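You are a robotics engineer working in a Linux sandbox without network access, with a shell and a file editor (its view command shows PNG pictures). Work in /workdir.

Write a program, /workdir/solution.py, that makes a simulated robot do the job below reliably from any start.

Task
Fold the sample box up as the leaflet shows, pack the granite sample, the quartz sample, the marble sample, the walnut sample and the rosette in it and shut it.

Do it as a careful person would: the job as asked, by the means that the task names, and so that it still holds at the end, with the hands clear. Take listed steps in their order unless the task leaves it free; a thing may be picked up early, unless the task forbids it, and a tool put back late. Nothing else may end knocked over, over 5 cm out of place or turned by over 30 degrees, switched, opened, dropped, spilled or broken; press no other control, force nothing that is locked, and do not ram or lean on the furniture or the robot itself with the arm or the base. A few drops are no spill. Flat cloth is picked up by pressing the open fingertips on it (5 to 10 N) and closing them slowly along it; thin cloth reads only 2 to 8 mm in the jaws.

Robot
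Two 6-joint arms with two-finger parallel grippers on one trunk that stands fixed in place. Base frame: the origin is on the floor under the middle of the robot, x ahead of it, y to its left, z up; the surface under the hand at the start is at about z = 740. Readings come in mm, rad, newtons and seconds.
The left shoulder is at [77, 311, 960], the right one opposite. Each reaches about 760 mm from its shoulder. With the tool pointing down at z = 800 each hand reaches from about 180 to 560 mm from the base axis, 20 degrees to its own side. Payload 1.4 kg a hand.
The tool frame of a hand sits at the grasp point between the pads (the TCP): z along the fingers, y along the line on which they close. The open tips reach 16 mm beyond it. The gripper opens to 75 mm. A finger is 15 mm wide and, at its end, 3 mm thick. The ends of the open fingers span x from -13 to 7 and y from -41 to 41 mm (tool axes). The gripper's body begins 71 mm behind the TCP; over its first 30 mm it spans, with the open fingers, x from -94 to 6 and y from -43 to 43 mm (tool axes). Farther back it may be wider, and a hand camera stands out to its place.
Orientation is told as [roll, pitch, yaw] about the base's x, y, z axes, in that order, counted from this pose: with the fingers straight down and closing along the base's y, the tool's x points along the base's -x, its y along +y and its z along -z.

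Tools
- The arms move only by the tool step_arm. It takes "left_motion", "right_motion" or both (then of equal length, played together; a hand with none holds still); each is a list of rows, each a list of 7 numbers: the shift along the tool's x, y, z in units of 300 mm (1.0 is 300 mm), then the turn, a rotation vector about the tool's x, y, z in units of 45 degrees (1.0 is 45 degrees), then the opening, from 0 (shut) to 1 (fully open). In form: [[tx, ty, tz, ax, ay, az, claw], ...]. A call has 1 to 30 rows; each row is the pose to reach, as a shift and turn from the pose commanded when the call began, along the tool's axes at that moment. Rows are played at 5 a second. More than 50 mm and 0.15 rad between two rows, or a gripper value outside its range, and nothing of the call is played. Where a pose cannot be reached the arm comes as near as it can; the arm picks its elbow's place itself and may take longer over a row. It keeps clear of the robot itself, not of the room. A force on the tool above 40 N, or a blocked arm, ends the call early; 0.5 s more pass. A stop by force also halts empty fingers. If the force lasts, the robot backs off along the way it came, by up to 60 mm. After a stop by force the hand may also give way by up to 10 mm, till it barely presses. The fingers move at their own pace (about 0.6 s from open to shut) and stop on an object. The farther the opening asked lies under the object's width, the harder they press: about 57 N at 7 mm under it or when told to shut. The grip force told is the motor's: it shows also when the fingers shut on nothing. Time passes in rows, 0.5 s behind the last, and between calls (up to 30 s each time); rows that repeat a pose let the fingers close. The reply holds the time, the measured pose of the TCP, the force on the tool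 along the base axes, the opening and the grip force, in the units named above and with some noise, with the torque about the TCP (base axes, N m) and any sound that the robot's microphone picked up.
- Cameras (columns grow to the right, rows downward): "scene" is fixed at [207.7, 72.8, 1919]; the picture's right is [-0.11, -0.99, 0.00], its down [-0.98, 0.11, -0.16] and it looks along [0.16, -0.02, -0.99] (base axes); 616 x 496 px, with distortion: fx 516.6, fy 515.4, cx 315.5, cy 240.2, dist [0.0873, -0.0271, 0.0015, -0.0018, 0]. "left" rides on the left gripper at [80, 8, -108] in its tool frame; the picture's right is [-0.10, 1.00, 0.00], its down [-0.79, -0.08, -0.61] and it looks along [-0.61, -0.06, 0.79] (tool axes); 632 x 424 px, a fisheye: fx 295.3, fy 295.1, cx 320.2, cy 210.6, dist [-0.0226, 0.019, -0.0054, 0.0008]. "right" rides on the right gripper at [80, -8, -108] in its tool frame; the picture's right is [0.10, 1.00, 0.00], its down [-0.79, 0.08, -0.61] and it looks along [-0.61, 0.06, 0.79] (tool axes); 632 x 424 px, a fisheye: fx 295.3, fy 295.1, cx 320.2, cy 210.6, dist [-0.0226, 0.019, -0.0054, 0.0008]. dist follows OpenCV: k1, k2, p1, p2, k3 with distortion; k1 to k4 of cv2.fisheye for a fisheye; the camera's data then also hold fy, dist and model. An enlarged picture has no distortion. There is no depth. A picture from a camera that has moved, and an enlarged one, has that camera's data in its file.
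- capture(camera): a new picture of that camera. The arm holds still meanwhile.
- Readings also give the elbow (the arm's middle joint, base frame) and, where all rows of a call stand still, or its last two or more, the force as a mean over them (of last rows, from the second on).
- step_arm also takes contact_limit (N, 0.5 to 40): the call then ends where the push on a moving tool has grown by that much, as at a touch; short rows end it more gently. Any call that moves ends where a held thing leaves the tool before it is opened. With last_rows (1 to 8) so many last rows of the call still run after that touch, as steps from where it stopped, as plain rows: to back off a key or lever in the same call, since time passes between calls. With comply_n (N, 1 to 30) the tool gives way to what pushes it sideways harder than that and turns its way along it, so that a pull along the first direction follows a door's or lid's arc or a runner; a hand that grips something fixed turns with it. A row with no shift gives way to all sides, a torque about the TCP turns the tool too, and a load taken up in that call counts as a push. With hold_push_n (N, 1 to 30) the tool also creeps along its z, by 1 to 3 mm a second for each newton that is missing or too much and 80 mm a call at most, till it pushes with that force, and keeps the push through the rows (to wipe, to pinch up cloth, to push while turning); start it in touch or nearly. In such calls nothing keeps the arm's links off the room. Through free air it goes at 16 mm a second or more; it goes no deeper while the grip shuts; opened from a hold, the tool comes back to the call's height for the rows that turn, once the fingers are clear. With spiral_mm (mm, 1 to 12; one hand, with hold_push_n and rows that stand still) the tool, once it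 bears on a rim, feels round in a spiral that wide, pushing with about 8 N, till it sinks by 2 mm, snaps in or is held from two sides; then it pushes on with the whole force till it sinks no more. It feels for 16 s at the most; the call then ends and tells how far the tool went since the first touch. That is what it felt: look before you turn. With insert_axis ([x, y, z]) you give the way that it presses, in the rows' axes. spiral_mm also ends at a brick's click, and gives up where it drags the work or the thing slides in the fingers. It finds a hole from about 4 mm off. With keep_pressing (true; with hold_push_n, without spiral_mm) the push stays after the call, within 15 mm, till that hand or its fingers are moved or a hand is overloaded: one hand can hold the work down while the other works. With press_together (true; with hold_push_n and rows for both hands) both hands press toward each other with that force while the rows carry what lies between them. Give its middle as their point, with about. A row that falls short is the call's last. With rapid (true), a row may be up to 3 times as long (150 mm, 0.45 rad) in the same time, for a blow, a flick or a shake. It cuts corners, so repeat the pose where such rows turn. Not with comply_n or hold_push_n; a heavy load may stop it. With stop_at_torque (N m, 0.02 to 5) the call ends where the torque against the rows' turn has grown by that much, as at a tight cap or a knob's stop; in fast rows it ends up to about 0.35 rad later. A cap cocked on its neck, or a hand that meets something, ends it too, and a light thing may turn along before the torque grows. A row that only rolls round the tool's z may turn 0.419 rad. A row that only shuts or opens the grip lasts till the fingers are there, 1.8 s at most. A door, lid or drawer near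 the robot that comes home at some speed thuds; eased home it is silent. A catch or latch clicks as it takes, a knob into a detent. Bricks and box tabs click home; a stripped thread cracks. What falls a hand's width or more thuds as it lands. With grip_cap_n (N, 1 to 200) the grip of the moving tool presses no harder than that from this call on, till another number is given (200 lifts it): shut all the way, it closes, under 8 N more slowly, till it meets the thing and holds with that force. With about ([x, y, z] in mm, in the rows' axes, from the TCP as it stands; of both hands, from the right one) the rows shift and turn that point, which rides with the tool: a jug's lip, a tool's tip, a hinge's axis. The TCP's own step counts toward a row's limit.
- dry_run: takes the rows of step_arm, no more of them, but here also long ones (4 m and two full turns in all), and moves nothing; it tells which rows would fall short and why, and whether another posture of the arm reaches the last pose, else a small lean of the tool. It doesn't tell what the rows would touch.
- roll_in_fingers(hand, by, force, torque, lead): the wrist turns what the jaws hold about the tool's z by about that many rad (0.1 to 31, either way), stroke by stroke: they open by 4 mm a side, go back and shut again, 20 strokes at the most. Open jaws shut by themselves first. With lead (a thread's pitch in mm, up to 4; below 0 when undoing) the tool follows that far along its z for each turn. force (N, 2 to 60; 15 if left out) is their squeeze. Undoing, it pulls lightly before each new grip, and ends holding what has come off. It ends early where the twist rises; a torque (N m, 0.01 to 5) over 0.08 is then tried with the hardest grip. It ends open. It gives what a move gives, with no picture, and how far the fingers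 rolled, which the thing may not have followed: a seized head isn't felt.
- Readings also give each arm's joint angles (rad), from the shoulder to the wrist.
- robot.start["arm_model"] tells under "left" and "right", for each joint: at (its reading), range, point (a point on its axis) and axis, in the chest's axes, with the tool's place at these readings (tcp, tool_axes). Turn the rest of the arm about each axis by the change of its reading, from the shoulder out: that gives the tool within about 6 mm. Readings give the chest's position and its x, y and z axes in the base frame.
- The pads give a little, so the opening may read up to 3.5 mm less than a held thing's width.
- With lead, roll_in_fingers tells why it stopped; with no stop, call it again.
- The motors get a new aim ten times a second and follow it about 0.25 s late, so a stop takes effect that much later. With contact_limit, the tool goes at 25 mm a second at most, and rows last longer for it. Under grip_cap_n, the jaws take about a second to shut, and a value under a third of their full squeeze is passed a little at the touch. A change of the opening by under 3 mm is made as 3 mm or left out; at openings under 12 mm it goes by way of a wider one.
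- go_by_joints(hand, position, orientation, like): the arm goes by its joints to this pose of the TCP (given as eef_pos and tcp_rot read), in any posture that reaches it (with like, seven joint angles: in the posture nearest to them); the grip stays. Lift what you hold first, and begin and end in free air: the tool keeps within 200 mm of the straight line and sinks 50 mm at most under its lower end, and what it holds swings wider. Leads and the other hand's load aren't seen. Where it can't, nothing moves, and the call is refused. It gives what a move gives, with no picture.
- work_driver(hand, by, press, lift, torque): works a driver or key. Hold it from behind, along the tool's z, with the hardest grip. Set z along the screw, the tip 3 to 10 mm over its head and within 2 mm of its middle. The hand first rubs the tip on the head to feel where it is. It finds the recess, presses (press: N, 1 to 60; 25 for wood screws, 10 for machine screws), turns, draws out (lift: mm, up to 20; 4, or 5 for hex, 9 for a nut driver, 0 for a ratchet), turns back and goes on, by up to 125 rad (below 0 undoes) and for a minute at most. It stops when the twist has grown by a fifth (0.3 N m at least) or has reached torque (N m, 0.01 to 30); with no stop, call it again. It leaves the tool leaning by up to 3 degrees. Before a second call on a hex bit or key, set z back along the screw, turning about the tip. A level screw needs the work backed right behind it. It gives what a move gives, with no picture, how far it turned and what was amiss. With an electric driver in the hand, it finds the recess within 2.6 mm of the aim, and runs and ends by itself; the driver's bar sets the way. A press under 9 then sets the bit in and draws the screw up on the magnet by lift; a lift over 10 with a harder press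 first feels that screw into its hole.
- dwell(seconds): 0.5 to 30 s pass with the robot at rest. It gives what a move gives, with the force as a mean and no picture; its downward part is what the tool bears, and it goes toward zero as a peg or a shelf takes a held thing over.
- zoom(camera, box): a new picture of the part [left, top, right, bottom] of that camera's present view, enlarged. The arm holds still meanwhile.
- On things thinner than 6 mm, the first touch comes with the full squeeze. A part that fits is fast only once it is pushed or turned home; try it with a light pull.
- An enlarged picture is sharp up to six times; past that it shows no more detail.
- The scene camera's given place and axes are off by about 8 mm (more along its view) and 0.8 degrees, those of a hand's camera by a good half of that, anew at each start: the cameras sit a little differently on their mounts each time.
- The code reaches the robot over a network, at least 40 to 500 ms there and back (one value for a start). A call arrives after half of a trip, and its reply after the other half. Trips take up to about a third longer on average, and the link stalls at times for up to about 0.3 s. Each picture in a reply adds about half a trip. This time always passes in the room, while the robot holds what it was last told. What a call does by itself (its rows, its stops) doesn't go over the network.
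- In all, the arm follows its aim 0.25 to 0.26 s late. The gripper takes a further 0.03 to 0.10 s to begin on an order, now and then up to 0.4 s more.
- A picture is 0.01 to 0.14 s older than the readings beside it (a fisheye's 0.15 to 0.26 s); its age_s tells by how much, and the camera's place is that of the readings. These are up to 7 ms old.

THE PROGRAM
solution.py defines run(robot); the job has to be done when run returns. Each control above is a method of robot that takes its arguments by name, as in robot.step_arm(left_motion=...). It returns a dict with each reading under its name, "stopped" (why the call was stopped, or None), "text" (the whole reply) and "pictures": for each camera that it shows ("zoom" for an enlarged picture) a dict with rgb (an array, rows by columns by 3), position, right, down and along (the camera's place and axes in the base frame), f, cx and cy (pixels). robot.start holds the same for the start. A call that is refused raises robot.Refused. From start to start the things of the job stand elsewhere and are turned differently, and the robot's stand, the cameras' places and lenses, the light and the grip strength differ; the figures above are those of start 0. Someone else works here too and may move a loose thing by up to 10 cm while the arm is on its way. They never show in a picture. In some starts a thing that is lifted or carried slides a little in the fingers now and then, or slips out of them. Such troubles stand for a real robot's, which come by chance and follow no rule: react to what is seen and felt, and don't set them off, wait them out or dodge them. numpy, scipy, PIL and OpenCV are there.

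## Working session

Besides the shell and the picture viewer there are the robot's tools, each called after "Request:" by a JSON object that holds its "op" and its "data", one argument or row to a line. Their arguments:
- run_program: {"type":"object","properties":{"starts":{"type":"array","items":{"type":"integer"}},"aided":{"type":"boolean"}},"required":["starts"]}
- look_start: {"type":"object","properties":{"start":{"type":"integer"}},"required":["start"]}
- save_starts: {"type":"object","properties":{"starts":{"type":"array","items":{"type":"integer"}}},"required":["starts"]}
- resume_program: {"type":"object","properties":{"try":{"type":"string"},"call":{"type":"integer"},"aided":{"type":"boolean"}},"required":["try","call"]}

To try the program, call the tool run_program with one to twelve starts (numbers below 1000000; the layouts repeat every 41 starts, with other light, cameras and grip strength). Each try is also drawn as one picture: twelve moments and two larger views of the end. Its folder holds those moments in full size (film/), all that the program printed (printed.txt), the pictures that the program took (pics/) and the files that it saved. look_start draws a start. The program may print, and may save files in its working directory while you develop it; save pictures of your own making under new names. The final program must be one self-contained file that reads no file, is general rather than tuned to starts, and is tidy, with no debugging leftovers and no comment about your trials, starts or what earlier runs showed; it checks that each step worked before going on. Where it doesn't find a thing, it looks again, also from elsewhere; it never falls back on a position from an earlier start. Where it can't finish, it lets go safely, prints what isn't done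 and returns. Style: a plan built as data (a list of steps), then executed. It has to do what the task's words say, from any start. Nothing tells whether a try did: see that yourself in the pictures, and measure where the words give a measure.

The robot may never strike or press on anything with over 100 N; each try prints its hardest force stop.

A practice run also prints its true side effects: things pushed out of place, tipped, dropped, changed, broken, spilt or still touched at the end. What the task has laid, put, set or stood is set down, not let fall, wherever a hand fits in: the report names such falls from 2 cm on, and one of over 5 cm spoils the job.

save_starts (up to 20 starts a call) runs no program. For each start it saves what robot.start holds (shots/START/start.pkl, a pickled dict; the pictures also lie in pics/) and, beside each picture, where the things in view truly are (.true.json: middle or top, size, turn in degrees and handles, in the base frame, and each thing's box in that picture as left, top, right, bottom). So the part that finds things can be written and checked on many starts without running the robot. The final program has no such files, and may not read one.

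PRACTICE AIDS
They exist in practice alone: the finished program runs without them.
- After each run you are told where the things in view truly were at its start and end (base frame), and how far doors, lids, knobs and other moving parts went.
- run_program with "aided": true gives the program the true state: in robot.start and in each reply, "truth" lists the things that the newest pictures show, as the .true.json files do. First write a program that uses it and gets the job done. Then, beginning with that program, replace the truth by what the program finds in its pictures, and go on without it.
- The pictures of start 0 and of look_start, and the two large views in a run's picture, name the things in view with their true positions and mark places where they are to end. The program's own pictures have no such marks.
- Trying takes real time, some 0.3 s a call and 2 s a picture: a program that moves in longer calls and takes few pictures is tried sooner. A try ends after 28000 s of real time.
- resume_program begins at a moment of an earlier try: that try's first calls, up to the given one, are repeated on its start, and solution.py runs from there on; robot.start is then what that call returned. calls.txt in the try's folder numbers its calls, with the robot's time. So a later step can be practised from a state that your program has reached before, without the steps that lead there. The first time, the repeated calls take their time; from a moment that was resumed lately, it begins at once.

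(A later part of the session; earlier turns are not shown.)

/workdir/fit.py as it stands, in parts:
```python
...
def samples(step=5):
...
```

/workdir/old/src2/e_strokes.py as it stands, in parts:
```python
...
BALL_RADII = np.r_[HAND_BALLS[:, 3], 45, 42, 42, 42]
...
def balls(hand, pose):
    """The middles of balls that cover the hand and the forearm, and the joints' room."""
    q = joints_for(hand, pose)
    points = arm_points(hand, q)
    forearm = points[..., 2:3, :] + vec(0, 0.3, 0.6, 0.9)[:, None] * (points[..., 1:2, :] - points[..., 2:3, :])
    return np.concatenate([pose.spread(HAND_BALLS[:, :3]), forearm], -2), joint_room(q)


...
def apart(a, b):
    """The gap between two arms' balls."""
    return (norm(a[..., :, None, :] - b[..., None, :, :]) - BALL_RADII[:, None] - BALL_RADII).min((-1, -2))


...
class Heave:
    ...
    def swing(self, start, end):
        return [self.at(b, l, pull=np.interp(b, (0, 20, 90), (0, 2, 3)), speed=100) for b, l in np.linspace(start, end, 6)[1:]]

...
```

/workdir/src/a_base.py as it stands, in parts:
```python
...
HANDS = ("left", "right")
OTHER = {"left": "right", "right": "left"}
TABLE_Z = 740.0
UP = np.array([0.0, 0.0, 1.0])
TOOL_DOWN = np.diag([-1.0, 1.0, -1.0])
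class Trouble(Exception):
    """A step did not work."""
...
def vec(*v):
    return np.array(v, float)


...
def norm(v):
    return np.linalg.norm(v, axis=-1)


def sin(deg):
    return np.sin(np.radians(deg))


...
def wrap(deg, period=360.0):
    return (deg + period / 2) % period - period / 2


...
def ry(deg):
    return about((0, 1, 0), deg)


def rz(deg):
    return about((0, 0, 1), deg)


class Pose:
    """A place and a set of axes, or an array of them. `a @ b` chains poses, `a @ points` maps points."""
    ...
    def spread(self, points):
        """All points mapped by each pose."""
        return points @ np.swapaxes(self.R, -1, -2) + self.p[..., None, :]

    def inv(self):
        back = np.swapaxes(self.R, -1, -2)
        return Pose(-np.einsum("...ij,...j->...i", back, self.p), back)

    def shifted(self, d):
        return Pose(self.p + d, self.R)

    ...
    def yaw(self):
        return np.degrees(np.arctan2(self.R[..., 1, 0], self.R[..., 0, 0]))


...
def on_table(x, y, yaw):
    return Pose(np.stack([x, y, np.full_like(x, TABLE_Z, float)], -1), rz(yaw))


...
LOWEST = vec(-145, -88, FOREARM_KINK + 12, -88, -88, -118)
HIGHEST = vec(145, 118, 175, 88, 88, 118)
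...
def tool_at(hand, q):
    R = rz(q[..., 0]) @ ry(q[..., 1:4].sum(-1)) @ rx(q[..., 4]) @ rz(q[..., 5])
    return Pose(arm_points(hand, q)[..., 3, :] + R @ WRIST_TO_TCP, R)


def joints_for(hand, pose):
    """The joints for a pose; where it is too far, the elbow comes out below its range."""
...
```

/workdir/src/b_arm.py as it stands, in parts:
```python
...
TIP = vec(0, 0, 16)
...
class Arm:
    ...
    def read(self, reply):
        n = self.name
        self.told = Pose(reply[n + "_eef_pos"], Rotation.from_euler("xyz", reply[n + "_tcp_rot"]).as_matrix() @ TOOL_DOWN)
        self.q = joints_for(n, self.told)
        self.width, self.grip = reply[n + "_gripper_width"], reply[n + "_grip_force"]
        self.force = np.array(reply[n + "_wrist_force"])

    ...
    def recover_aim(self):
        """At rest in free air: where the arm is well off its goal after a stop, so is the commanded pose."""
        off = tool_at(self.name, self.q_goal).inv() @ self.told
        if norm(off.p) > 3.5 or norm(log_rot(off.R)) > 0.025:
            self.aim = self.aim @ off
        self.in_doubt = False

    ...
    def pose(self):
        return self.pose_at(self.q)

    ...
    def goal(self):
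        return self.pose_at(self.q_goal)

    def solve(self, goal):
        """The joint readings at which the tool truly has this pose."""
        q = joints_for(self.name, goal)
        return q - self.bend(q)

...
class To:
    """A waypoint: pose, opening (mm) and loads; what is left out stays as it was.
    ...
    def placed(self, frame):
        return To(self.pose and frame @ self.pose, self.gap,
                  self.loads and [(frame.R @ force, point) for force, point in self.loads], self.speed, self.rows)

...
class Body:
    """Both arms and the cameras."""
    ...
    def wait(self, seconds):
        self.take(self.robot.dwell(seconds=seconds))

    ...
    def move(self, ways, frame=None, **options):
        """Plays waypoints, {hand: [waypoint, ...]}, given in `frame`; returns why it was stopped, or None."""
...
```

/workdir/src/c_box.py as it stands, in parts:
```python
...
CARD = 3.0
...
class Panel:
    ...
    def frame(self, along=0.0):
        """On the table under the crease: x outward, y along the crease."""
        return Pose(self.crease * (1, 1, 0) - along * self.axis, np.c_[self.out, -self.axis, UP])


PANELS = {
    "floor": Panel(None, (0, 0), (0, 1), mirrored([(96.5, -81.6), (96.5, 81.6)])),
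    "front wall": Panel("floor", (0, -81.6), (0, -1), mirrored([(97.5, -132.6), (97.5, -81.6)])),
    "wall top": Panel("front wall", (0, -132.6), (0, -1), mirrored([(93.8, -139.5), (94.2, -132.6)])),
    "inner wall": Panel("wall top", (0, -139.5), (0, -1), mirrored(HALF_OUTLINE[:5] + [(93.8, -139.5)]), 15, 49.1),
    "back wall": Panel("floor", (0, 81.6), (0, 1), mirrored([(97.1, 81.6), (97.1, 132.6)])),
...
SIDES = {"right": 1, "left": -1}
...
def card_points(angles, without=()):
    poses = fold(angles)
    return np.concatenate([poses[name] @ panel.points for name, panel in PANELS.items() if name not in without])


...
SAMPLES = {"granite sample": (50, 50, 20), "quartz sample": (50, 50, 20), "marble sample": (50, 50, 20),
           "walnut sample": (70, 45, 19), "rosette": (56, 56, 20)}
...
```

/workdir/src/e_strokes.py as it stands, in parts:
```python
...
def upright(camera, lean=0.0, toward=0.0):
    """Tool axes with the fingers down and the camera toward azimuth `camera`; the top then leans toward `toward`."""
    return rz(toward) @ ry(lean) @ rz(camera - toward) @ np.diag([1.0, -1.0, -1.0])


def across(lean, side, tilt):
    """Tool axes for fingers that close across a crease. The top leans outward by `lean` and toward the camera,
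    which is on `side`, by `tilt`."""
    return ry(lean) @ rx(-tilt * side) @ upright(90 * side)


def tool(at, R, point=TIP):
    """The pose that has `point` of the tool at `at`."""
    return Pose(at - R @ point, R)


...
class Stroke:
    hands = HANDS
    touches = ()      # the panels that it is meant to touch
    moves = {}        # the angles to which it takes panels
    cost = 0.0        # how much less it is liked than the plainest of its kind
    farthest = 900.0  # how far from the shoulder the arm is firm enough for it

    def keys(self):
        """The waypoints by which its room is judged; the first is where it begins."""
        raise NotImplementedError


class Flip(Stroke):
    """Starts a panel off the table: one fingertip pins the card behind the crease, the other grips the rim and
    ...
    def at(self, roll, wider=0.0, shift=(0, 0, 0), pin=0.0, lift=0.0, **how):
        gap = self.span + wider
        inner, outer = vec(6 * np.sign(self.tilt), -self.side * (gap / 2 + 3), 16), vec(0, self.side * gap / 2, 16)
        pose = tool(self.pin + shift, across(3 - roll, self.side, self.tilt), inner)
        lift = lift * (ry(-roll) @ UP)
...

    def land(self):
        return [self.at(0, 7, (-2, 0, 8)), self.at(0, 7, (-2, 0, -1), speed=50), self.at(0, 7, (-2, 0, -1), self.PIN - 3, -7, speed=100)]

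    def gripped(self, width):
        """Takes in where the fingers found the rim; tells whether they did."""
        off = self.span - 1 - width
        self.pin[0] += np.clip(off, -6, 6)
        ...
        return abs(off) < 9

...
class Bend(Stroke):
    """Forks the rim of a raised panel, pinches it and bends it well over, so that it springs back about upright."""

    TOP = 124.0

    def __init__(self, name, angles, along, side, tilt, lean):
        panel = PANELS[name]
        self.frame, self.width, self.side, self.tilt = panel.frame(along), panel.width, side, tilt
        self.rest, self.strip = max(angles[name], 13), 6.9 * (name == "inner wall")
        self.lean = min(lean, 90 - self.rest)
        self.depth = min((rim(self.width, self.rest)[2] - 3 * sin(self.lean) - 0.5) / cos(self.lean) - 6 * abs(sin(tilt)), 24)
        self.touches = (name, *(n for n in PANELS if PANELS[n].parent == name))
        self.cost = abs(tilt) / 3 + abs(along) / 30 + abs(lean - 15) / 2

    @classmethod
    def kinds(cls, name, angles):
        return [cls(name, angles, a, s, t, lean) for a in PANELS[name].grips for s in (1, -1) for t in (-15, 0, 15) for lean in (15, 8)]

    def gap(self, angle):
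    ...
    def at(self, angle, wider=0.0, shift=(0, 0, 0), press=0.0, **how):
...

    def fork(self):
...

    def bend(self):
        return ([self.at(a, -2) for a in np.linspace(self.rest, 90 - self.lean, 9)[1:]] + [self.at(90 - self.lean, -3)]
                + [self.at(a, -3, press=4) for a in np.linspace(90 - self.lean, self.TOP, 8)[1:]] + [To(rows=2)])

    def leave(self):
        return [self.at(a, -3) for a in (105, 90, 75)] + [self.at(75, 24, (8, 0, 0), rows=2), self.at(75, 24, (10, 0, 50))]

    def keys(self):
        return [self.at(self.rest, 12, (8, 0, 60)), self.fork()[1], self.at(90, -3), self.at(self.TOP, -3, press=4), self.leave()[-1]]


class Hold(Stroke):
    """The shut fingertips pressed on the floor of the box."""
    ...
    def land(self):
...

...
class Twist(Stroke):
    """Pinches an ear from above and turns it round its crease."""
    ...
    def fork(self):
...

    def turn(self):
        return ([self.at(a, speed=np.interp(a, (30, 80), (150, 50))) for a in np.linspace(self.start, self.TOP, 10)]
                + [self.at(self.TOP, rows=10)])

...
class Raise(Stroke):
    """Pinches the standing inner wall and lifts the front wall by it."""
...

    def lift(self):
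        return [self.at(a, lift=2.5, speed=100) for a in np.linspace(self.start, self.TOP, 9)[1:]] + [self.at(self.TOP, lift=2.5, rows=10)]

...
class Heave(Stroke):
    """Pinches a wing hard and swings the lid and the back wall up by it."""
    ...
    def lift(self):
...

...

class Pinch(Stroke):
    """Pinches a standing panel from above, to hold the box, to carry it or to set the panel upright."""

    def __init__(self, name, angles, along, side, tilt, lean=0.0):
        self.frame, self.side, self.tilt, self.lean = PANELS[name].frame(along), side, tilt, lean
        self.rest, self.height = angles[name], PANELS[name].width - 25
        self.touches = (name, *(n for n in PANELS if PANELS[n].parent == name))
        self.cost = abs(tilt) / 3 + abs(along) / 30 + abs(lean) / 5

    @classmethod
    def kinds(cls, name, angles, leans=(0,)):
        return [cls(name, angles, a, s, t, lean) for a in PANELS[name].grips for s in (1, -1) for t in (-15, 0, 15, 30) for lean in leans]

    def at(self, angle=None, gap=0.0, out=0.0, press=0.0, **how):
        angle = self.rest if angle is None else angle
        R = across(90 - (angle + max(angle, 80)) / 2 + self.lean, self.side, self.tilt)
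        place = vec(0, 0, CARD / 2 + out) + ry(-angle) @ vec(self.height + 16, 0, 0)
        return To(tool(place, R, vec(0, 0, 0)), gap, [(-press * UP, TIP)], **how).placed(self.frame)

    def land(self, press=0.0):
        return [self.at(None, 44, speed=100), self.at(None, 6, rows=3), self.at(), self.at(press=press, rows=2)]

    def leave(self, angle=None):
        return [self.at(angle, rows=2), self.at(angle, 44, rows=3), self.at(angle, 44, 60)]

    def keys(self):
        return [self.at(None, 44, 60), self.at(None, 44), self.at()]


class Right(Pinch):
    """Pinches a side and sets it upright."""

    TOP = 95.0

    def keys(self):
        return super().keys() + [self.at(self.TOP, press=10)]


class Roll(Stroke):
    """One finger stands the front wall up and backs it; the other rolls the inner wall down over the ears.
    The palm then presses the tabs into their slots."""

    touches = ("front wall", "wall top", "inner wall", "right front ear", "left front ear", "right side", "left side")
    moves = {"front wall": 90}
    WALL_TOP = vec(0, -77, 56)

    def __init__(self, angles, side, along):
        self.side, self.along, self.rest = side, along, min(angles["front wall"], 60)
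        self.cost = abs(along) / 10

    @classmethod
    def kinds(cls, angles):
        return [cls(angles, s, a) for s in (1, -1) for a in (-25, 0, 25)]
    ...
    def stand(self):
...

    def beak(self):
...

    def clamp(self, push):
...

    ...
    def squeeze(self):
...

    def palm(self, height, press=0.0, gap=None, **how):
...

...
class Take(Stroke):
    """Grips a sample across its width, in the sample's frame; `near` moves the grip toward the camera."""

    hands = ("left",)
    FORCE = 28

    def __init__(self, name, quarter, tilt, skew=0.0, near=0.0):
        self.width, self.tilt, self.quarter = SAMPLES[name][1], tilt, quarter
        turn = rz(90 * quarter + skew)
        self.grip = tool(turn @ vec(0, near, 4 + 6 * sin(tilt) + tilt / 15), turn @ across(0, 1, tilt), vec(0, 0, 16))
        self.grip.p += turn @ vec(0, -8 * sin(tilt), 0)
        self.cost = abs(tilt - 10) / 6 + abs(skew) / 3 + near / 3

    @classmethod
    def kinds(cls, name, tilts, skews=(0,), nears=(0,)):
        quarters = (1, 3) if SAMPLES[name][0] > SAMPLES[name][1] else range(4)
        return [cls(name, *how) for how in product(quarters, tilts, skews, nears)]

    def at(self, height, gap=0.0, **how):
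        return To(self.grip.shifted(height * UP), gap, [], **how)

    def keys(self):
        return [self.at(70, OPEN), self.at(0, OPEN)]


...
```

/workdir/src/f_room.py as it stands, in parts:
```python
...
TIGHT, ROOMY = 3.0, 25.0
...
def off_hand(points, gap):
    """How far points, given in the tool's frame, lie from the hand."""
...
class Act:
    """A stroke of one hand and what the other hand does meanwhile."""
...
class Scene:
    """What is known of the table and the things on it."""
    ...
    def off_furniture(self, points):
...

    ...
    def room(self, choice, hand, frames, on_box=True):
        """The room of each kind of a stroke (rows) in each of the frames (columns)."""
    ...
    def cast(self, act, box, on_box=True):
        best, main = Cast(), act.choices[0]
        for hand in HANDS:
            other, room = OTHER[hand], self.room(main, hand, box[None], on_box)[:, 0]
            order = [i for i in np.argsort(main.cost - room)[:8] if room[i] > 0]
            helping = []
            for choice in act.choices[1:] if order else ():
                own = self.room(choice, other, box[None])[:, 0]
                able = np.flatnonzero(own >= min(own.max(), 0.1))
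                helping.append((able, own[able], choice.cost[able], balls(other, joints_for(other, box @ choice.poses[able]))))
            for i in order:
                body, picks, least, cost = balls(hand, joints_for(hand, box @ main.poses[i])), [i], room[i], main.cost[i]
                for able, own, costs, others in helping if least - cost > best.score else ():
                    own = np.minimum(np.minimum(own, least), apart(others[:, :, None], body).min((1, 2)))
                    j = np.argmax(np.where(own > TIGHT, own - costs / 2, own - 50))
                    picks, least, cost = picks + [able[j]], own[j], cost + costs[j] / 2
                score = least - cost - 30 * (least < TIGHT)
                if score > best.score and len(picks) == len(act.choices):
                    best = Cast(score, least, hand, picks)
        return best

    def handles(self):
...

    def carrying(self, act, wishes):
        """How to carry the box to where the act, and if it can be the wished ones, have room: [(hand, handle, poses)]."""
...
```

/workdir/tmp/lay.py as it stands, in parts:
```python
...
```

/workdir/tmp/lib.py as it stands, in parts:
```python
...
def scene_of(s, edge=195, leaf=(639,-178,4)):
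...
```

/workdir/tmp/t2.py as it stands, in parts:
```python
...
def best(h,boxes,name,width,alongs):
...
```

```bash
cd /workdir && python3 - <<'E'
e=open('src/e_strokes.py').read()
e=e.replace('''    TOP = 124.0

    def __init__(self, name, angles, along, side, tilt, lean):
        panel = PANELS[name]
''','''    def __init__(self, name, angles, along, side, tilt, lean, top):
        panel, self.top = PANELS[name], top
''')
e=e.replace('''abs(lean - 15) / 2

    @classmethod
    def kinds(cls, name, angles):
        return [cls(name, angles, a, s, t, lean) for a in PANELS[name].grips for s in (1, -1) for t in (-15, 0, 15) for lean in (15, 8)]
''','''abs(lean - 15) / 2 + (124 - top) * 0.6

    @classmethod
    def kinds(cls, name, angles):
        return [cls(name, angles, a, s, t, lean, top) for a in PANELS[name].grips for s in (1, -1) for t in (-15, 0, 15)
                for lean, top in ((15, 124), (8, 124), (15, 100))]
''')
e=e.replace("np.linspace(90 - self.lean, self.TOP, 8)[1:]] + [To(rows=2)])","np.linspace(90 - self.lean, self.top, 8)[1:]] + [To(rows=2)])")
e=e.replace("for a in (105, 90, 75)]","for a in (self.top - 18, 85, 75)]")
e=e.replace("self.at(90, -3), self.at(self.TOP, -3, press=4)","self.at(90, -3), self.at(self.top, -3, press=4)")
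e=e.replace('''    def __init__(self, name, quarter, tilt, skew=0.0, near=0.0):
        self.width, self.tilt, self.quarter = SAMPLES[name][1], tilt, quarter
        turn = rz(90 * quarter + skew)
        self.grip = tool(turn @ vec(0, near, 4 + 6 * sin(tilt) + tilt / 15), turn @ across(0, 1, tilt), vec(0, 0, 16))
        self.grip.p += turn @ vec(0, -8 * sin(tilt), 0)
        self.cost = abs(tilt - 10) / 6 + abs(skew) / 3 + near / 3

    @classmethod
    def kinds(cls, name, tilts, skews=(0,), nears=(0,)):
        quarters = (1, 3) if SAMPLES[name][0] > SAMPLES[name][1] else range(4)
        return [cls(name, *how) for how in product(quarters, tilts, skews, nears)]
''','''    def __init__(self, name, quarter, tilt, skew=0.0):
        self.width, self.tilt, self.quarter = SAMPLES[name][1], tilt, quarter
        turn = rz(90 * quarter + skew)
        self.grip = tool(turn @ vec(0, -3 * sin(tilt), 4 + 6 * abs(sin(tilt))), turn @ across(0, 1, tilt))
        self.cost = abs(tilt - 10) / 6 + abs(skew) / 3

    @classmethod
    def kinds(cls, name, tilts, skews=(0,)):
        quarters = (1, 3) if SAMPLES[name][0] > SAMPLES[name][1] else range(4)
        return [cls(name, *how) for how in product(quarters, tilts, skews)]
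''').replace("in the sample's frame; `near` moves the grip toward the camera.","in the sample's frame.")
open('src/e_strokes.py','w').write(e)
E
cat > src/h_job.py <<'E'


# ----------------------------------------------------------------- the job

PARK = {hand: Pose((235, s * 480, 960), rz(-s * 50) @ TOOL_DOWN) for hand, s in (("left", 1), ("right", -1))}
RAISED = 13.0    # a panel that stands off the table by this angle can be forked


def differ(a, b):
    """How far the corners of the box lie apart at two poses."""
    return norm(a.p - b.p) + 2 * abs(wrap(a.yaw() - b.yaw()))


class Job:
    def __init__(self, robot):
        self.body = Body(robot)
        self.arms = self.body.arms
        self.scene = Scene(self.arms)
        self.eyes = Eyes(self.body, self.scene)
        self.coming = []

    # Moving about

    def way_room(self, hand, stops, gap):
        """The room along a way by the joints: at its tightest, and at its two ends."""
        scene, other = self.scene, self.arms[OTHER[hand]]
        stops = np.clip(stops, LOWEST + 1, HIGHEST - 1)
        q = np.concatenate([np.linspace(a, b, 10) for a, b in zip(stops, stops[1:])]) + self.arms[hand].offset
        tools, body = tool_at(hand, q), balls(hand, q)
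        rooms = [apart(body, balls(other.name, other.q + other.offset)), (scene.off_furniture(body) - BALL_RADII).min(-1),
                 tools.p[:, 2] - TABLE_Z - 40]
        if scene.box:
            rooms.append(off_hand(tools.inv().spread(scene.box @ card_points(scene.angles)), gap).min(-1))
        rooms = np.array(rooms)
        return (rooms - np.minimum(rooms[:, [0, -1]].min(1) - 3, 20)[:, None]).min()

    def travel(self, hand, goal, gap=None):
        """Takes a hand through free air."""
        arm = self.arms[hand]
        gap = arm.gap if gap is None else gap
        start, end = arm.q_goal, arm.solve(goal)
        ways = [[end]]
        for height in (870, 930, 1000, 1080):
            first, last = (arm.solve(p.shifted(UP * max(0, height - p.p[2]))) for p in (arm.goal, goal))
            ways += [[first, last, end], [first, arm.solve(PARK[hand].shifted(UP * max(0, height - 960))), last, end]]
        ways = ways[:1] + ways[1::2] + ways[2::2]
        rooms = [self.way_room(hand, [start] + way, gap) for way in ways]
        stop = self.body.move({hand: self.body.swing(hand, ways[np.argmax(np.minimum(rooms, 0))], gap) + [To(rows=2)]}, rapid=True)
        if arm.in_doubt and not stop:
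            self.body.wait(0.6)
            arm.recover_aim()
            stop = self.body.move({hand: [To(goal, gap, rows=2)]})
        return stop

    def park(self, *hands):
        for hand in hands or HANDS:
            if norm(self.arms[hand].goal.p - PARK[hand].p) > 20:
                self.travel(hand, PARK[hand])

    def hover(self, hand, stroke):
        """Takes a hand to where a stroke begins and looks; tells whether the box is about where it was thought to be."""
        box, first = self.scene.box, stroke.keys()[0]
        stop = self.travel(hand, box @ first.pose, first.gap)
        self.eyes.check_box(hand)
        return not stop and differ(box, self.scene.box) < 25

    def play(self, hand, way, box=None, cap=200):
        return self.body.move({hand: way}, box or self.scene.box, grip_cap_n=cap)

    # Making room

    def carry(self, hand, pick, boxes):
        self.park(OTHER[hand])
        if not self.hover(hand, self.scene.handles()[pick]):
            return False
        handle, end = self.scene.handles()[pick], boxes[-1]
        way = [to.placed(self.scene.box) for to in handle.land()] + [handle.at(out=2).placed(box) for box in boxes[1:]]
        stop = self.play(hand, way + [handle.at(rows=3).placed(end)], Pose())
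        self.scene.box = self.arms[hand].pose @ handle.at().pose.inv()
        self.scene.box = on_table(*self.scene.box.p[:2], self.scene.box.yaw())
        self.play(hand, handle.leave())
        self.eyes.check_box(hand)
        return not stop and differ(end, self.scene.box) < 30

    def arrange(self, step):
        """Finds a hand with room for the step, carrying the box where it must."""
        scene = self.scene
        for attempt in range(6):
            act = step.act(scene.angles)
            cast = scene.cast(act, scene.box)
            if cast.score > (9 if attempt == 0 else -5) and cast.room > 7:
                break
            legs = scene.carrying(act, self.wishes(step))
            if legs is None and cast.room <= TIGHT and scene.samples:
                self.clear_away()
            elif not legs:
                break
            else:
                all(self.carry(*leg) for leg in legs)
        else:
            cast = scene.cast(step.act(scene.angles), scene.box)
        if cast.room <= 0:
            raise Trouble("no hand has room for it")
        return cast

    def wishes(self, step):
        angles, acts = self.scene.angles, []
        for before, after in zip([step] + self.coming, self.coming[:3]):
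            angles = {**angles, **before.leaves}
            acts.append(after.act(angles))
        return acts

    def begin(self, step):
        """Has the helping hand hold the box and the main hand hover; gives the main hand and the strokes."""
        for _ in range(4):
            cast = self.arrange(step)
            hand, helper = cast.hand, OTHER[cast.hand]

            def strokes():
                return [kinds[i] for kinds, i in zip(step.kinds(self.scene.angles), cast.picks)]

            if len(cast.picks) > 1:
                self.park(hand)
                if not self.hover(helper, strokes()[1]):
                    continue
                holder = strokes()[1]
                self.play(helper, holder.land())
                self.hover(hand, strokes()[0])
                return hand, [strokes()[0], holder] + strokes()[2:]
            self.park(helper)
            if self.hover(hand, strokes()[0]):
                return hand, strokes()
        raise Trouble("the box does not stay in its place")

    def finish(self, hand, stroke, holder=None):
        box = self.scene.box
        self.play(hand, stroke.leave())
        if holder:
            self.play(OTHER[hand], holder.leave(), box)

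    # Folding

    def flip(self, step):
        hand, (flip,) = self.begin(step)
        roll = 0
        stop = self.play(hand, flip.land()) or self.play(hand, [To(gap=0)], cap=flip.SQUEEZE)
        if not stop and flip.gripped(self.arms[hand].width):
            for k in (1, 2):
                stop = stop or self.play(hand, flip.roll(roll, k * flip.ROLL / 2), cap=flip.SQUEEZE + k % 2)
                roll = roll if stop else k * flip.ROLL / 2
        self.play(hand, flip.leave(roll))
        self.eyes.check_box(hand, step.leaves)

    def crease(self, step):
        """Forks a panel, bends it over, holds it there till the crease has set and lets it spring back."""
        hand, strokes = self.begin(step)
        if not self.play(hand, strokes[0].fork() + strokes[0].bend()):
            self.body.wait(4)
        self.finish(hand, *strokes)
        self.eyes.check_box(hand, step.leaves)

    def roll(self, step):
        hand, (roll, first, _) = self.begin(step)
        helper, box, self.body.heard = OTHER[hand], self.scene.box, ""
        self.play(hand, roll.land() + roll.stand() + roll.beak())
        self.play(helper, first.right())
        self.play(hand, [roll.clamp(13)])
        self.play(helper, first.leave())
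        self.scene.angles.update(roll.moves)
        second = _
        self.travel(helper, box @ second.keys()[0].pose, second.keys()[0].gap)
        self.play(helper, second.land() + second.right())
        self.eyes.note(helper, "B")
        self.play(hand, roll.roll())
        self.eyes.note(hand, "rolled")
        for k, to in enumerate(roll.squeeze()):
            self.play(hand, [to], cap=40 + k % 2)
        self.eyes.note(hand, "squeezed")
        self.play(hand, [roll.palm(8, rows=2)], cap=7)
        self.eyes.note(hand, "palm")
        self.play(hand, [roll.palm(0, 28, speed=60)], cap=8)
        for _ in range(3):
            self.body.wait(3)
            self.eyes.note(hand, "pressed " + self.body.heard)
        self.finish(hand, roll, second)
        self.eyes.check_box(hand, step.leaves)


class Step:
    """One step of the plan: what does it, its strokes (the main one first) and the angles that it is to leave."""

    def __init__(self, title, do, kinds, leaves, least, tries=4):
        self.title, self.do, self.kinds, self.leaves, self.least, self.tries = title, do, kinds, leaves, least, tries

    def act(self, angles):
        return Act(angles, *self.kinds(angles))

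    def done(self, scene):
        return all(scene.angles[name] >= angle for name, angle in self.least.items())


def bend_steps(title, name, least):
    return [Step(title, Job.flip, lambda angles: [Flip.kinds(name, angles)], {name: 16}, {name: RAISED}, 7),
            Step(title, Job.crease, lambda angles: [Bend.kinds(name, angles)], {name: 70}, {name: least})]


def ear_step(name):
    return Step(f"fold the {name} in", Job.crease, lambda angles: [Twist.kinds(name, angles), Hold.kinds((-25, 0, 25))], {name: 63}, {name: 52})


def back_wall_step(top, rest):
    return Step("fold the back wall up", Job.crease, lambda angles: [Heave.kinds(angles, top), Hold.kinds((-40, -10))],
                {"back wall": rest + 5}, {"back wall": rest})


def make_plan(sides):
    plan = []
    for side in sides:
        plan += bend_steps(f"fold the {side} side up", side + " side", 61)
    plan += bend_steps("crease the inner wall", "inner wall", 58)
    for name in (sides[0] + " lid wing", sides[1] + " lid wing", "lid flap"):
        plan += bend_steps(f"crease the {name}", name, 61)
    plan += [ear_step(f"{side} {end} ear") for end in ("front", "back") for side in sides]
    plan += [back_wall_step(62, 22), back_wall_step(98, 42)]
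    plan += [Step("fold the front wall up", Job.crease, lambda angles: [Raise.kinds(angles), Hold.kinds((10, 35))],
                  {"front wall": 36}, {"front wall": 26}),
             Step("roll the inner wall in", Job.roll, lambda angles: [Roll.kinds(angles)] + [Right.kinds(s + " side", angles) for s in sides],
                  {"front wall": 90, "wall top": 85, "inner wall": 95, "right side": 89, "left side": 89}, {"front wall": 84, "wall top": 68})]
    return plan
E
python3 - <<'E'
e=open('/workdir/src/e_strokes.py').read()
e=e.replace('''    def turn(self):
        return ([self.at(a, speed''','''    def bend(self):
        return ([self.at(a, speed''').replace('''    def lift(self):
        return [self.at(a, lift=2.5''','''    def bend(self):
        return [self.at(a, lift=2.5''').replace('''    def lift(self):
        way = np.linspace((self.back''','''    def bend(self):
        way = np.linspace((self.back''')
e=e.replace("[self.at(self.TOP, rows=10)])","[self.at(self.TOP, rows=3)])").replace("[self.at(self.TOP, lift=2.5, rows=10)]","[self.at(self.TOP, lift=2.5, rows=2)]")
e=e.replace('''    def land(self, press=0.0):
        return [self.at(None, 44, speed=100), self.at(None, 6, rows=3), self.at(), self.at(press=press, rows=2)]

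    def leave(self, angle=None):
        return [self.at(angle, rows=2), self.at(angle, 44, rows=3), self.at(angle, 44, 60)]
''','''    def land(self):
        return [self.at(None, 44, speed=100), self.at(None, 6, rows=3), self.at(), self.at(press=self.PRESS, rows=2)]

    def leave(self):
        return [self.at(self.left, rows=2), self.at(self.left, 44, rows=3), self.at(self.left, 44, 60)]
''').replace('''to carry it or to set the panel upright."""
''','''to carry it or to set the panel upright."""

    PRESS, left = 0.0, None
''').replace('''    TOP = 95.0

    def keys(self):
        return super().keys() + [self.at(self.TOP, press=10)]
''','''    TOP, PRESS, left = 95.0, 10.0, 84.0

    def right(self):
        return [self.at(self.TOP, press=self.PRESS, rows=4), To(rows=3)]

    def keys(self):
        return super().keys() + self.right()[:1]
''')
open('/workdir/src/e_strokes.py','w').write(e)
E
cat > src/g_eyes.py <<'E'


class Eyes:
    def __init__(self, body, scene):
        self.body, self.scene = body, scene
E
cat > tmp/t4.py <<'E'
exec(open('/workdir/tmp/lib.py').read())
class J(Job):
    def __init__(s, scene): s.scene=scene; s.coming=[]
    def carry(s, hand, pick, boxes):
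        h=s.scene.handles()[pick]
        print('      carry',hand,h.touches[0],'n',len(boxes),boxes[-1].p[:2],'%.0f'%(boxes[-1].yaw()%360)); s.scene.box=boxes[-1]; return True
    def clear_away(s):
        n=min(s.scene.samples,key=lambda n:s.scene.samples[n].p[1]); print('      CLEAR',n); del s.scene.samples[n]
def sim(s, *a):
    sc=scene_of(s,*a); j=J(sc)
    sides=sorted(SIDES,key=lambda d:-sc.cast(Act(sc.angles,Flip.kinds(d+' side',sc.angles)),sc.box).score)
    plan=make_plan(sides); print('== layout',s,sc.box.p[:2],sc.box.yaw())
    for i,st in enumerate(plan):
        j.coming=plan[i+1:]; t=time.time()
        try: c=j.arrange(st); print('%-30s %s room %.0f score %.0f  %.1fs'%(st.title,c.hand,c.room,c.score,time.time()-t))
        except Trouble as e: print(st.title,'FAIL')
        sc.angles.update(st.leaves)
if __name__=='__main__': sim(39)
E
time python3 tmp/t4.py
```

```text
== layout 39 [ 420. -113.] -165.0
fold the right side up         right room 24 score 24  0.1s
fold the right side up         right room 21 score 15  0.2s
      carry right right side n 3 [ 360. -148.] 195
fold the left side up          right room 25 score 25  2.0s
fold the left side up          right room 25 score 22  0.2s
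crease the inner wall          right room 25 score 25  0.0s
crease the inner wall          right room 25 score 25  0.2s
crease the right lid wing      right room 25 score 25  0.0s
crease the right lid wing      right room 25 score 25  0.2s
crease the left lid wing       right room 25 score 24  0.1s
crease the left lid wing       right room 25 score 21  0.2s
crease the lid flap            right room 25 score 25  0.0s
crease the lid flap            right room 25 score 25  0.2s
      carry right left side n 5 [ 450. -148.] 135
fold the right front ear in    left room 25 score 24  7.3s
      carry right right side n 7 [330. -43.] 225
fold the left front ear in     left room 25 score 24  6.2s
fold the right back ear in     right room 25 score 24  0.5s
      carry left left side n 4 [ 300. -113.] 180
fold the left back ear in      right room 22 score 19  17.7s
fold the back wall up          right room 21 score 20  0.6s
      carry left left side n 5 [420. -43.] 225
fold the back wall up          right room 23 score 19  7.5s
fold the front wall up         left room 14 score 14  0.4s
      CLEAR quartz sample
      CLEAR granite sample
      CLEAR walnut sample
      CLEAR rosette
      CLEAR marble sample
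roll the inner wall in FAIL
real	1m15.839s
user	1m13.147s
sys	0m2.589s
```

```bash
cd /workdir && cat > tmp/t5.py <<'E'
exec(open('/workdir/tmp/lib.py').read())
sc=scene_of(39); A=sc.angles
for st in make_plan(['right','left'])[:-1]: A.update(st.leaves)
st=make_plan(['right','left'])[-1]
act=st.act(A)
for c in act.choices: print(c.clear)
for X,Y in ((400,-60),(350,0),(420,60)):
  for yaw in range(135,300,15):
    B=on_table(float(X),float(Y),float(yaw)); o=[]
    for h in HANDS:
        r=[sc.room(c,hh,B[None])[:,0] for c,hh in zip(act.choices,(h,OTHER[h],OTHER[h]))]
        o.append('%s %s %.0f %.0f'%(h,np.round(r[0]).astype(int),r[1].max(),r[2].max()))
    c=sc.cast(act,B)
    print(X,Y,yaw,o,c.room)
E
python3 tmp/t5.py
```

```text
[132.1 132.1 132.1 132.1 132.1 132.1]
[-16.   -5.6  -6.4 -12.1  -9.9 -11.8  -9.6  -5.6 -17.7 -11.8   5.3 -32.9  20.1  59.2  58.7   0.8 -17.7  31.9 -20.8 -44.6 -32.5  -9.8  47.1  48.1]
[-32.5 -12.2  47.1  48.1 -17.7  31.9 -28.7 -44.2  20.1  59.2  58.7   0.8 -17.7 -11.8   5.3 -33.6  -9.9 -11.8  -9.6  -5.6 -19.3  -5.8  -6.4 -12.1]
400 -60 135 ['left [-149 -124 -101 -109 -109 -109] 9 25', 'right [-264 -258 -254 -249 -247 -246] 25 -50'] -99.0
400 -60 150 ['left [ -67  -55  -55 -110 -109 -108] 13 5', 'right [-259 -249 -240 -228 -221 -216] 25 -50'] -99.0
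400 -60 165 ['left [ -41  -41  -41 -118 -118 -118] 25 -13', 'right [-239 -224 -211 -193 -182 -173] 25 -50'] -99.0
400 -60 180 ['left [ -5  -5  -5 -84 -81 -78] 25 -11', 'right [-204 -186 -170 -146 -133 -120] 25 -50'] -99.0
400 -60 195 ['left [ 21  21  21 -34 -27 -19] 25 -50', 'right [-157 -137 -118  -92  -82  -84] 25 -34'] -50.0
400 -60 210 ['left [ 25   9 -12  -8 -26 -43] 25 -50', 'right [-103  -82  -67  -92  -92  -92] 25 1'] -50.0
400 -60 225 ['left [ -9 -25 -28 -44 -56 -59] 25 -50', 'right [ -43  -30  -10 -122 -122 -122] 25 25'] -99.0
400 -60 240 ['left [-39 -46 -54 -55 -55 -68] 25 -50', 'right [ -28  -28  -28 -106 -104 -103] 1 25'] -99.0
400 -60 255 ['left [-32 -39 -45 -63 -69 -76] 25 -10', 'right [ -40  -46  -53 -120 -120 -119] -44 25'] -99.0
400 -60 270 ['left [-90 -93 -95 -12 -12 -12] 25 25', 'right [-66 -66 -66 -80 -75 -69] -50 25'] -99.0
400 -60 285 ['left [-117 -118 -118  -42  -42  -42] 25 25', 'right [-76 -69 -63 -21 -20 -38] -50 25'] -99.0
350 0 135 ['left [ -79  -58  -60 -104 -104 -104] -22 25', 'right [-259 -257 -256 -256 -258 -261] 6 -50'] -99.0
350 0 150 ['left [  -6    2    2 -115 -114 -114] -21 23', 'right [-266 -259 -253 -246 -242 -240] 1 -50'] -32.46152727103063
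350 0 165 ['left [  15   15   15 -123 -123 -122] -14 5', 'right [-256 -245 -234 -220 -213 -206] -15 -43'] -43.26243304713239
350 0 180 ['left [  25   25   25 -109 -108 -106] -21 -5', 'right [-232 -216 -202 -182 -170 -160] -21 1'] -41.546096875884324
350 0 195 ['left [ 25   8 -16 -57 -49 -39] -6 -34', 'right [-193 -174 -157 -133 -118 -105] -2 25'] -41.546096875884295
350 0 210 ['left [-19 -28   0 -24 -37 -46] 1 -50', 'right [-144 -122 -103  -79  -80  -81] 1 25'] -99.0
350 0 225 ['left [-25 -34 -38 -36 -29 -19] 20 -50', 'right [ -87  -66  -62 -100 -100 -100] 10 25'] -99.0
350 0 240 ['left [-45 -33 -17 -76 -76 -76] 25 -50', 'right [ -25   -1  -74 -119 -119 -118] 16 25'] -99.0
350 0 255 ['left [-49 -57 -64 -76 -76 -76] 25 -47', 'right [ -76  -76  -76 -117 -117 -116] 25 25'] -99.0
350 0 270 ['left [-113 -114 -115  -76  -76  -76] 25 1', 'right [ -76  -76  -76 -115 -114 -113] 1 25'] -99.0
350 0 285 ['left [-116 -117 -117  -76  -76  -76] 25 25', 'right [-76 -76 -76 -64 -57 -49] -47 25'] -99.0
420 60 135 ['left [-143 -121 -100  -81  -81  -81] 4 4', 'right [-387 -384 -383 -383 -384 -387] 25 -50'] -99.0
420 60 150 ['left [ -81  -59  -55 -111 -111 -111] 25 -50', 'right [-394 -385 -378 -369 -364 -361] 25 -50'] -99.0
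420 60 165 ['left [  -4   -4   -4 -108 -107 -106] 25 -38', 'right [-381 -367 -354 -337 -327 -318] 25 -50'] -99.0
420 60 180 ['left [  11   11   11 -121 -120 -120] 25 -50', 'right [-350 -331 -314 -289 -274 -261] 25 -50'] -50.0
420 60 195 ['left [ 25  25  25 -95 -92 -89] 25 -50', 'right [-301 -279 -258 -228 -210 -193] 25 1'] -50.0
420 60 210 ['left [ 25  25   8 -41 -32 -22] 25 -50', 'right [-242 -217 -193 -159 -138 -118] 25 25'] -50.0
420 60 225 ['left [ 11  -7  -2 -19 -27 -32] 25 -50', 'right [-171 -146 -122 -107 -107 -107] 25 25'] -50.0
420 60 240 ['left [-22 -26 -26 -20 -12  -2] 25 -50', 'right [ -88  -71  -71 -113 -112 -111] 25 25'] -99.0
420 60 255 ['left [-27 -14 -10 -51 -49 -56] 25 -50', 'right [ -47  -47  -47 -117 -117 -117] 25 25'] -99.0
420 60 270 ['left [-56 -63 -69 -46 -46 -46] 25 -50', 'right [-26 -26 -26 -87 -84 -81] 7 25'] -99.0
420 60 285 ['left [-117 -118 -118  -33  -28  -24] 25 -50', 'right [-56 -49 -45 -37 -30 -23] -34 25'] -99.0
```

```bash
cd /workdir && python3 - <<'E'
e=open('src/e_strokes.py').read()
i=e.index('class Pinch'); j=e.index('class Roll')
e=e[:i]+'''class Pinch(Stroke):
    """Pinches a side from above at an angle, to carry the box or to set the side upright."""

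    def __init__(self, name, angles, along, side, tilt, angle):
        self.frame, self.side, self.tilt = PANELS[name].frame(along), side, tilt
        self.rest, self.angle = angles[name], max(angle, min(angles[name], 90))
        self.touches = (name, *(n for n in PANELS if PANELS[n].parent == name))
        self.cost = abs(tilt) / 3 + abs(along) / 30 + abs(self.angle - self.rest) / 8

    @classmethod
    def kinds(cls, name, angles, upright=(78, 92)):
        return [cls(name, angles, *how) for how in product((-50, 0, 50), (1, -1), (-15, 0, 15, 30), upright)]

    def at(self, angle=None, gap=0.0, out=0.0, press=0.0, **how):
        place = vec(0, 0, CARD / 2 + out) + ry(-(angle or self.angle)) @ vec(43, 0, 0)
        return To(tool(place, across(90 - self.angle, self.side, self.tilt), vec(0, 0, 0)), gap, [(-press * UP, TIP)], **how).placed(self.frame)

    def land(self, press=0.0):
        return [self.at(self.rest, 44, speed=100), self.at(gap=6, rows=4), self.at(), self.at(press=press, rows=3)]

    def leave(self):
        slack = (self.rest + self.angle) / 2
        return [self.at(rows=2), self.at(slack, 44, rows=3), self.at(slack, 44, 60)]

    def keys(self):
        return [self.at(self.rest, 44, 60), self.at(self.rest, 44), self.at()]


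'''+e[j:]
open('src/e_strokes.py','w').write(e)
h=open('src/h_job.py').read()
i=h.index("        hand, (roll, first, _)"); j=h.index('''        self.eyes.note(helper, "B")''')
h=h[:i]+'''        hand, (roll, holder, first, second) = self.begin(step)
        helper, box, self.body.heard = OTHER[hand], self.scene.box, ""
        self.play(hand, roll.land() + roll.stand() + roll.beak())
        self.eyes.note(hand, "beak")
        self.play(helper, holder.leave())
        self.scene.angles.update(roll.moves)
        self.travel(helper, box @ first.keys()[0].pose, first.keys()[0].gap)
        self.play(helper, first.land())
        self.play(hand, [roll.clamp(13)])
        self.eyes.note(helper, "A")
        self.play(helper, first.leave())
        self.travel(helper, box @ second.keys()[0].pose, second.keys()[0].gap)
        self.play(helper, second.land(10))
'''+h[j:]
h=h.replace('''lambda angles: [Roll.kinds(angles)] + [Right.kinds(s + " side", angles) for s in sides],''','''lambda angles: [Roll.kinds(angles), Hold.kinds((20, 40))] + [
                 Pinch.kinds(s + " side", angles, (95,)) for s in sides],''')
open('src/h_job.py','w').write(h)
E
sed -i 's/for c,hh in zip(act.choices,(h,OTHER\[h\],OTHER\[h\]))/for c,hh in zip(act.choices,(h,OTHER[h],OTHER[h],OTHER[h]))/; s/r\[1\].max(),r\[2\].max()/r[2].max(),r[3].max()/; s/^for c in act.choices: print(c.clear)//; s/range(135,300,15)/range(165,240,15)/; s/((400,-60),(350,0),(420,60))/((400,-60),(350,-30),(380,0),(420,60))/' tmp/t5.py; python3 tmp/t5.py | cut -c1-50,100-
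```

```text
400 -60 165 ['left [ -41  -41  -41 -118 -118 -118]5 -40'] -99.0
400 -60 180 ['left [ -5  -5  -5 -84 -81 -78] 17 17-99.0
400 -60 195 ['left [ 21  21  21 -34 -27 -19] 20 25 -23.990733822228222
400 -60 210 ['left [ 25   9 -12  -8 -26 -43] 25 25 -27.249804354623095
400 -60 225 ['left [ -9 -25 -28 -44 -56 -59] 25 25 -99.0
350 -30 165 ['left [   8    8    8 -123 -123 -123]3 25'] -27.249804354623038
350 -30 180 ['left [ 25  25  25 -93 -90 -86] 14 17 -27.249804354623038
350 -30 195 ['left [ 25   8 -16 -39 -30 -20] 17 20 -27.24980435462315
350 -30 210 ['left [-19 -28 -34 -14 -22 -26] 25 25 -99.0
350 -30 225 ['left [-17 -21 -21 -16  -8 -76] 25 25 -99.0
380 0 165 ['left [   3    3    3 -120 -119 -119] 125'] -24.32164798870265
380 0 180 ['left [  19   19   19 -111 -110 -108] 125'] -27.254462730603024
380 0 195 ['left [ 25  25  14 -60 -54 -46] 17 20',27.24980435462318
380 0 210 ['left [ 11 -10 -28  -2 -14 -25] 25 14',52.10085983801042
380 0 225 ['left [ -4 -13 -19 -22 -19 -14] 25 -29'-99.0
420 60 165 ['left [  -4   -4   -4 -108 -107 -106] 5 25'] -99.0
420 60 180 ['left [  11   11   11 -121 -120 -120]  25'] -50.405592907446845
420 60 195 ['left [ 25  25  25 -95 -92 -89] 17 -50 -53.16182866013155
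420 60 210 ['left [ 25  25   8 -41 -32 -22] 25 -50 -50.0
420 60 225 ['left [ 11  -7  -2 -19 -27 -32] 25 -50 -50.0
```

```bash
cd /workdir && python3 - <<'E'
e=open('src/e_strokes.py').read()
e=e.replace('''    moves = {}        # the angles to which it takes panels
''','''    moves = {}        # the angles to which it takes panels
    beside = [slice(None)]    # the keys that it is at during each stroke of the other hand
''').replace('''    moves = {"front wall": 90}
''','''    moves, beside = {"front wall": 90}, [slice(0, 3), slice(2, 3), slice(2, 3), slice(2, 4)]
''').replace('''        self.rest, self.angle = angles[name], max''','''        self.name, self.rest, self.angle = name, angles[name], max''')
open('src/e_strokes.py','w').write(e)
f=open('src/f_room.py').read()
f=f.replace('''                for able, own, costs, others in helping if least - cost > best.score else ():
                    own = np.minimum(np.minimum(own, least), apart(others[:, :, None], body).min((1, 2)))''','''                for (able, own, costs, others), keys in zip(helping, main.first.beside) if least - cost > best.score else ():
                    own = np.minimum(np.minimum(own, least), apart(others[:, :, None], body[keys]).min((1, 2)))''')
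open('src/f_room.py','w').write(f)
h=open('src/h_job.py').read()
h=h.replace('''        hand, (roll, holder, first, second) = self.begin(step)
''','''        hand, (roll, holder, *pinches, second) = self.begin(step)
        first = next(pinch for pinch in pinches if pinch.name != second.name)
''').replace('''        self.play(hand, [roll.palm(8, rows=2)], cap=7)
''','''        self.play(helper, second.leave())
        self.park(helper)
        self.play(hand, [roll.palm(8, rows=2)], cap=7)
''').replace("self.finish(hand, roll, second)","self.finish(hand, roll)")
h=h.replace('''lambda angles: [Roll.kinds(angles), Hold.kinds((20, 40))] + [
                 Pinch.kinds(s + " side", angles, (95,)) for s in sides],''','roll_kinds,')
h=h.replace('''def make_plan(sides):''','''def roll_kinds(angles):
    right, left = (Pinch.kinds(side + " side", angles, (95,)) for side in SIDES)
    return [Roll.kinds(angles), Hold.kinds((20, 40)), right, left, right + left]


def make_plan(sides):''')
open('src/h_job.py','w').write(h)
E
cat > tmp/t5.py <<'E'
exec(open('/workdir/tmp/lib.py').read())
sc=scene_of(39); A=sc.angles; sc.samples={}
for st in make_plan(['right','left'])[:-1]: A.update(st.leaves)
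st=make_plan(['right','left'])[-1]
act=st.act(A)
for X,Y in ((400,-60),(350,-30),(380,0),(420,60),(350,-100)):
  o=[]
  for yaw in range(150,300,15):
    c=sc.cast(act,on_table(float(X),float(Y),float(yaw))); o.append('%d:%s%.0f'%(yaw,(c.hand or '-')[0],c.room))
    if c.room>10: last=[(type(ch.strokes[i]).__name__,{k:v for k,v in vars(ch.strokes[i]).items() if k in ('side','tilt','name','along','place')},ch.strokes[i].keys()[-1].pose.p) for ch,i in zip(act.choices,c.picks)]
  print(X,Y,*o)
print(*last,sep='\n')
E
python3 tmp/t5.py
```

```text
400 -60 150:--99 165:--99 180:--99 195:l-0 210:l-0 225:--99 240:--99 255:--99 270:--99 285:--99
350 -30 150:--99 165:l-0 180:l-0 195:l-0 210:--99 225:--99 240:--99 255:--99 270:--99 285:--99
380 0 150:--99 165:l-0 180:l-0 195:l-0 210:l-0 225:--99 240:--99 255:--99 270:--99 285:--99
420 60 150:--99 165:--99 180:l-9 195:l-50 210:l-50 225:l-50 240:--99 255:--99 270:--99 285:--99
350 -100 150:--99 165:--99 180:l-0 195:l-0 210:--99 225:--99 240:--99 255:--99 270:--99 285:--99Traceback (most recent call last):
  File "/workdir/tmp/t5.py", line 12, in <module>
    print(*last,sep='\n')
           ^^^^
NameError: name 'last' is not defined. Did you mean: 'Cast'?
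```

```bash
cd /workdir && cat >> tmp/t5.py <<'E'
E
sed -i '$d' tmp/t5.py; cat >> tmp/t5.py <<'E'
B=on_table(380.,-20.,195.); main=act.choices[0]
for i in range(3):
  body=balls('left',joints_for('left',B@main.poses[i]))
  for ch,keys in zip(act.choices[1:],main.first.beside):
    own=sc.room(ch,'right',B[None])[:,0]; ap=apart(balls('right',joints_for('right',B@ch.poses))[:,:,None],body[keys]).min((1,2))
    js=np.argsort(-np.minimum(own,ap))[:2]
    print(i,type(ch.first).__name__,[(int(own[j]),int(ap[j]),getattr(ch.strokes[j],'name',''),getattr(ch.strokes[j],'side',0),getattr(ch.strokes[j],'tilt',0),np.round(ch.poses.p[j,-1,:2])) for j in js])
E
python3 tmp/t5.py | tail -12; grep -n chose runs/042*/printed.txt
```

```text
0 Hold [(25, 51, '', 0, 0, array([-42.,  22.])), (25, 72, '', 0, 0, array([41., 38.]))]
0 Pinch [(17, 105, 'right side', 1, 0, array([93., 50.])), (14, 93, 'right side', -1, -15, array([93.,  0.]))]
0 Pinch [(21, 21, 'left side', 1, 0, array([-93.,   0.])), (21, 28, 'left side', 1, 15, array([-93.,  50.]))]
0 Pinch [(17, 0, 'right side', 1, 0, array([93., 50.])), (-15, -11, 'right side', -1, 30, array([93., 50.]))]
1 Hold [(25, 38, '', 0, 0, array([-42.,  22.])), (25, 62, '', 0, 0, array([41., 38.]))]
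1 Pinch [(17, 90, 'right side', 1, 0, array([93., 50.])), (14, 91, 'right side', -1, -15, array([93.,  0.]))]
1 Pinch [(21, 25, 'left side', 1, 0, array([-93.,   0.])), (21, 31, 'left side', 1, 15, array([-93.,  50.]))]
1 Pinch [(17, -4, 'right side', 1, 0, array([93., 50.])), (3, -25, 'right side', -1, 15, array([93., 50.]))]
2 Hold [(25, 30, '', 0, 0, array([-42.,  22.])), (25, 56, '', 0, 0, array([41., 38.]))]
2 Pinch [(17, 75, 'right side', 1, 0, array([93., 50.])), (14, 81, 'right side', -1, -15, array([93.,  0.]))]
2 Pinch [(21, 33, 'left side', 1, 0, array([-93.,   0.])), (21, 39, 'left side', 1, 15, array([-93.,  50.]))]
2 Pinch [(17, -4, 'right side', 1, 0, array([93., 50.])), (17, -14, 'left side', -1, 0, array([-93.,  50.]))]
2:chose right (0, 1, -15) room 29
8:chose right (45, -1, 0) room 29
```

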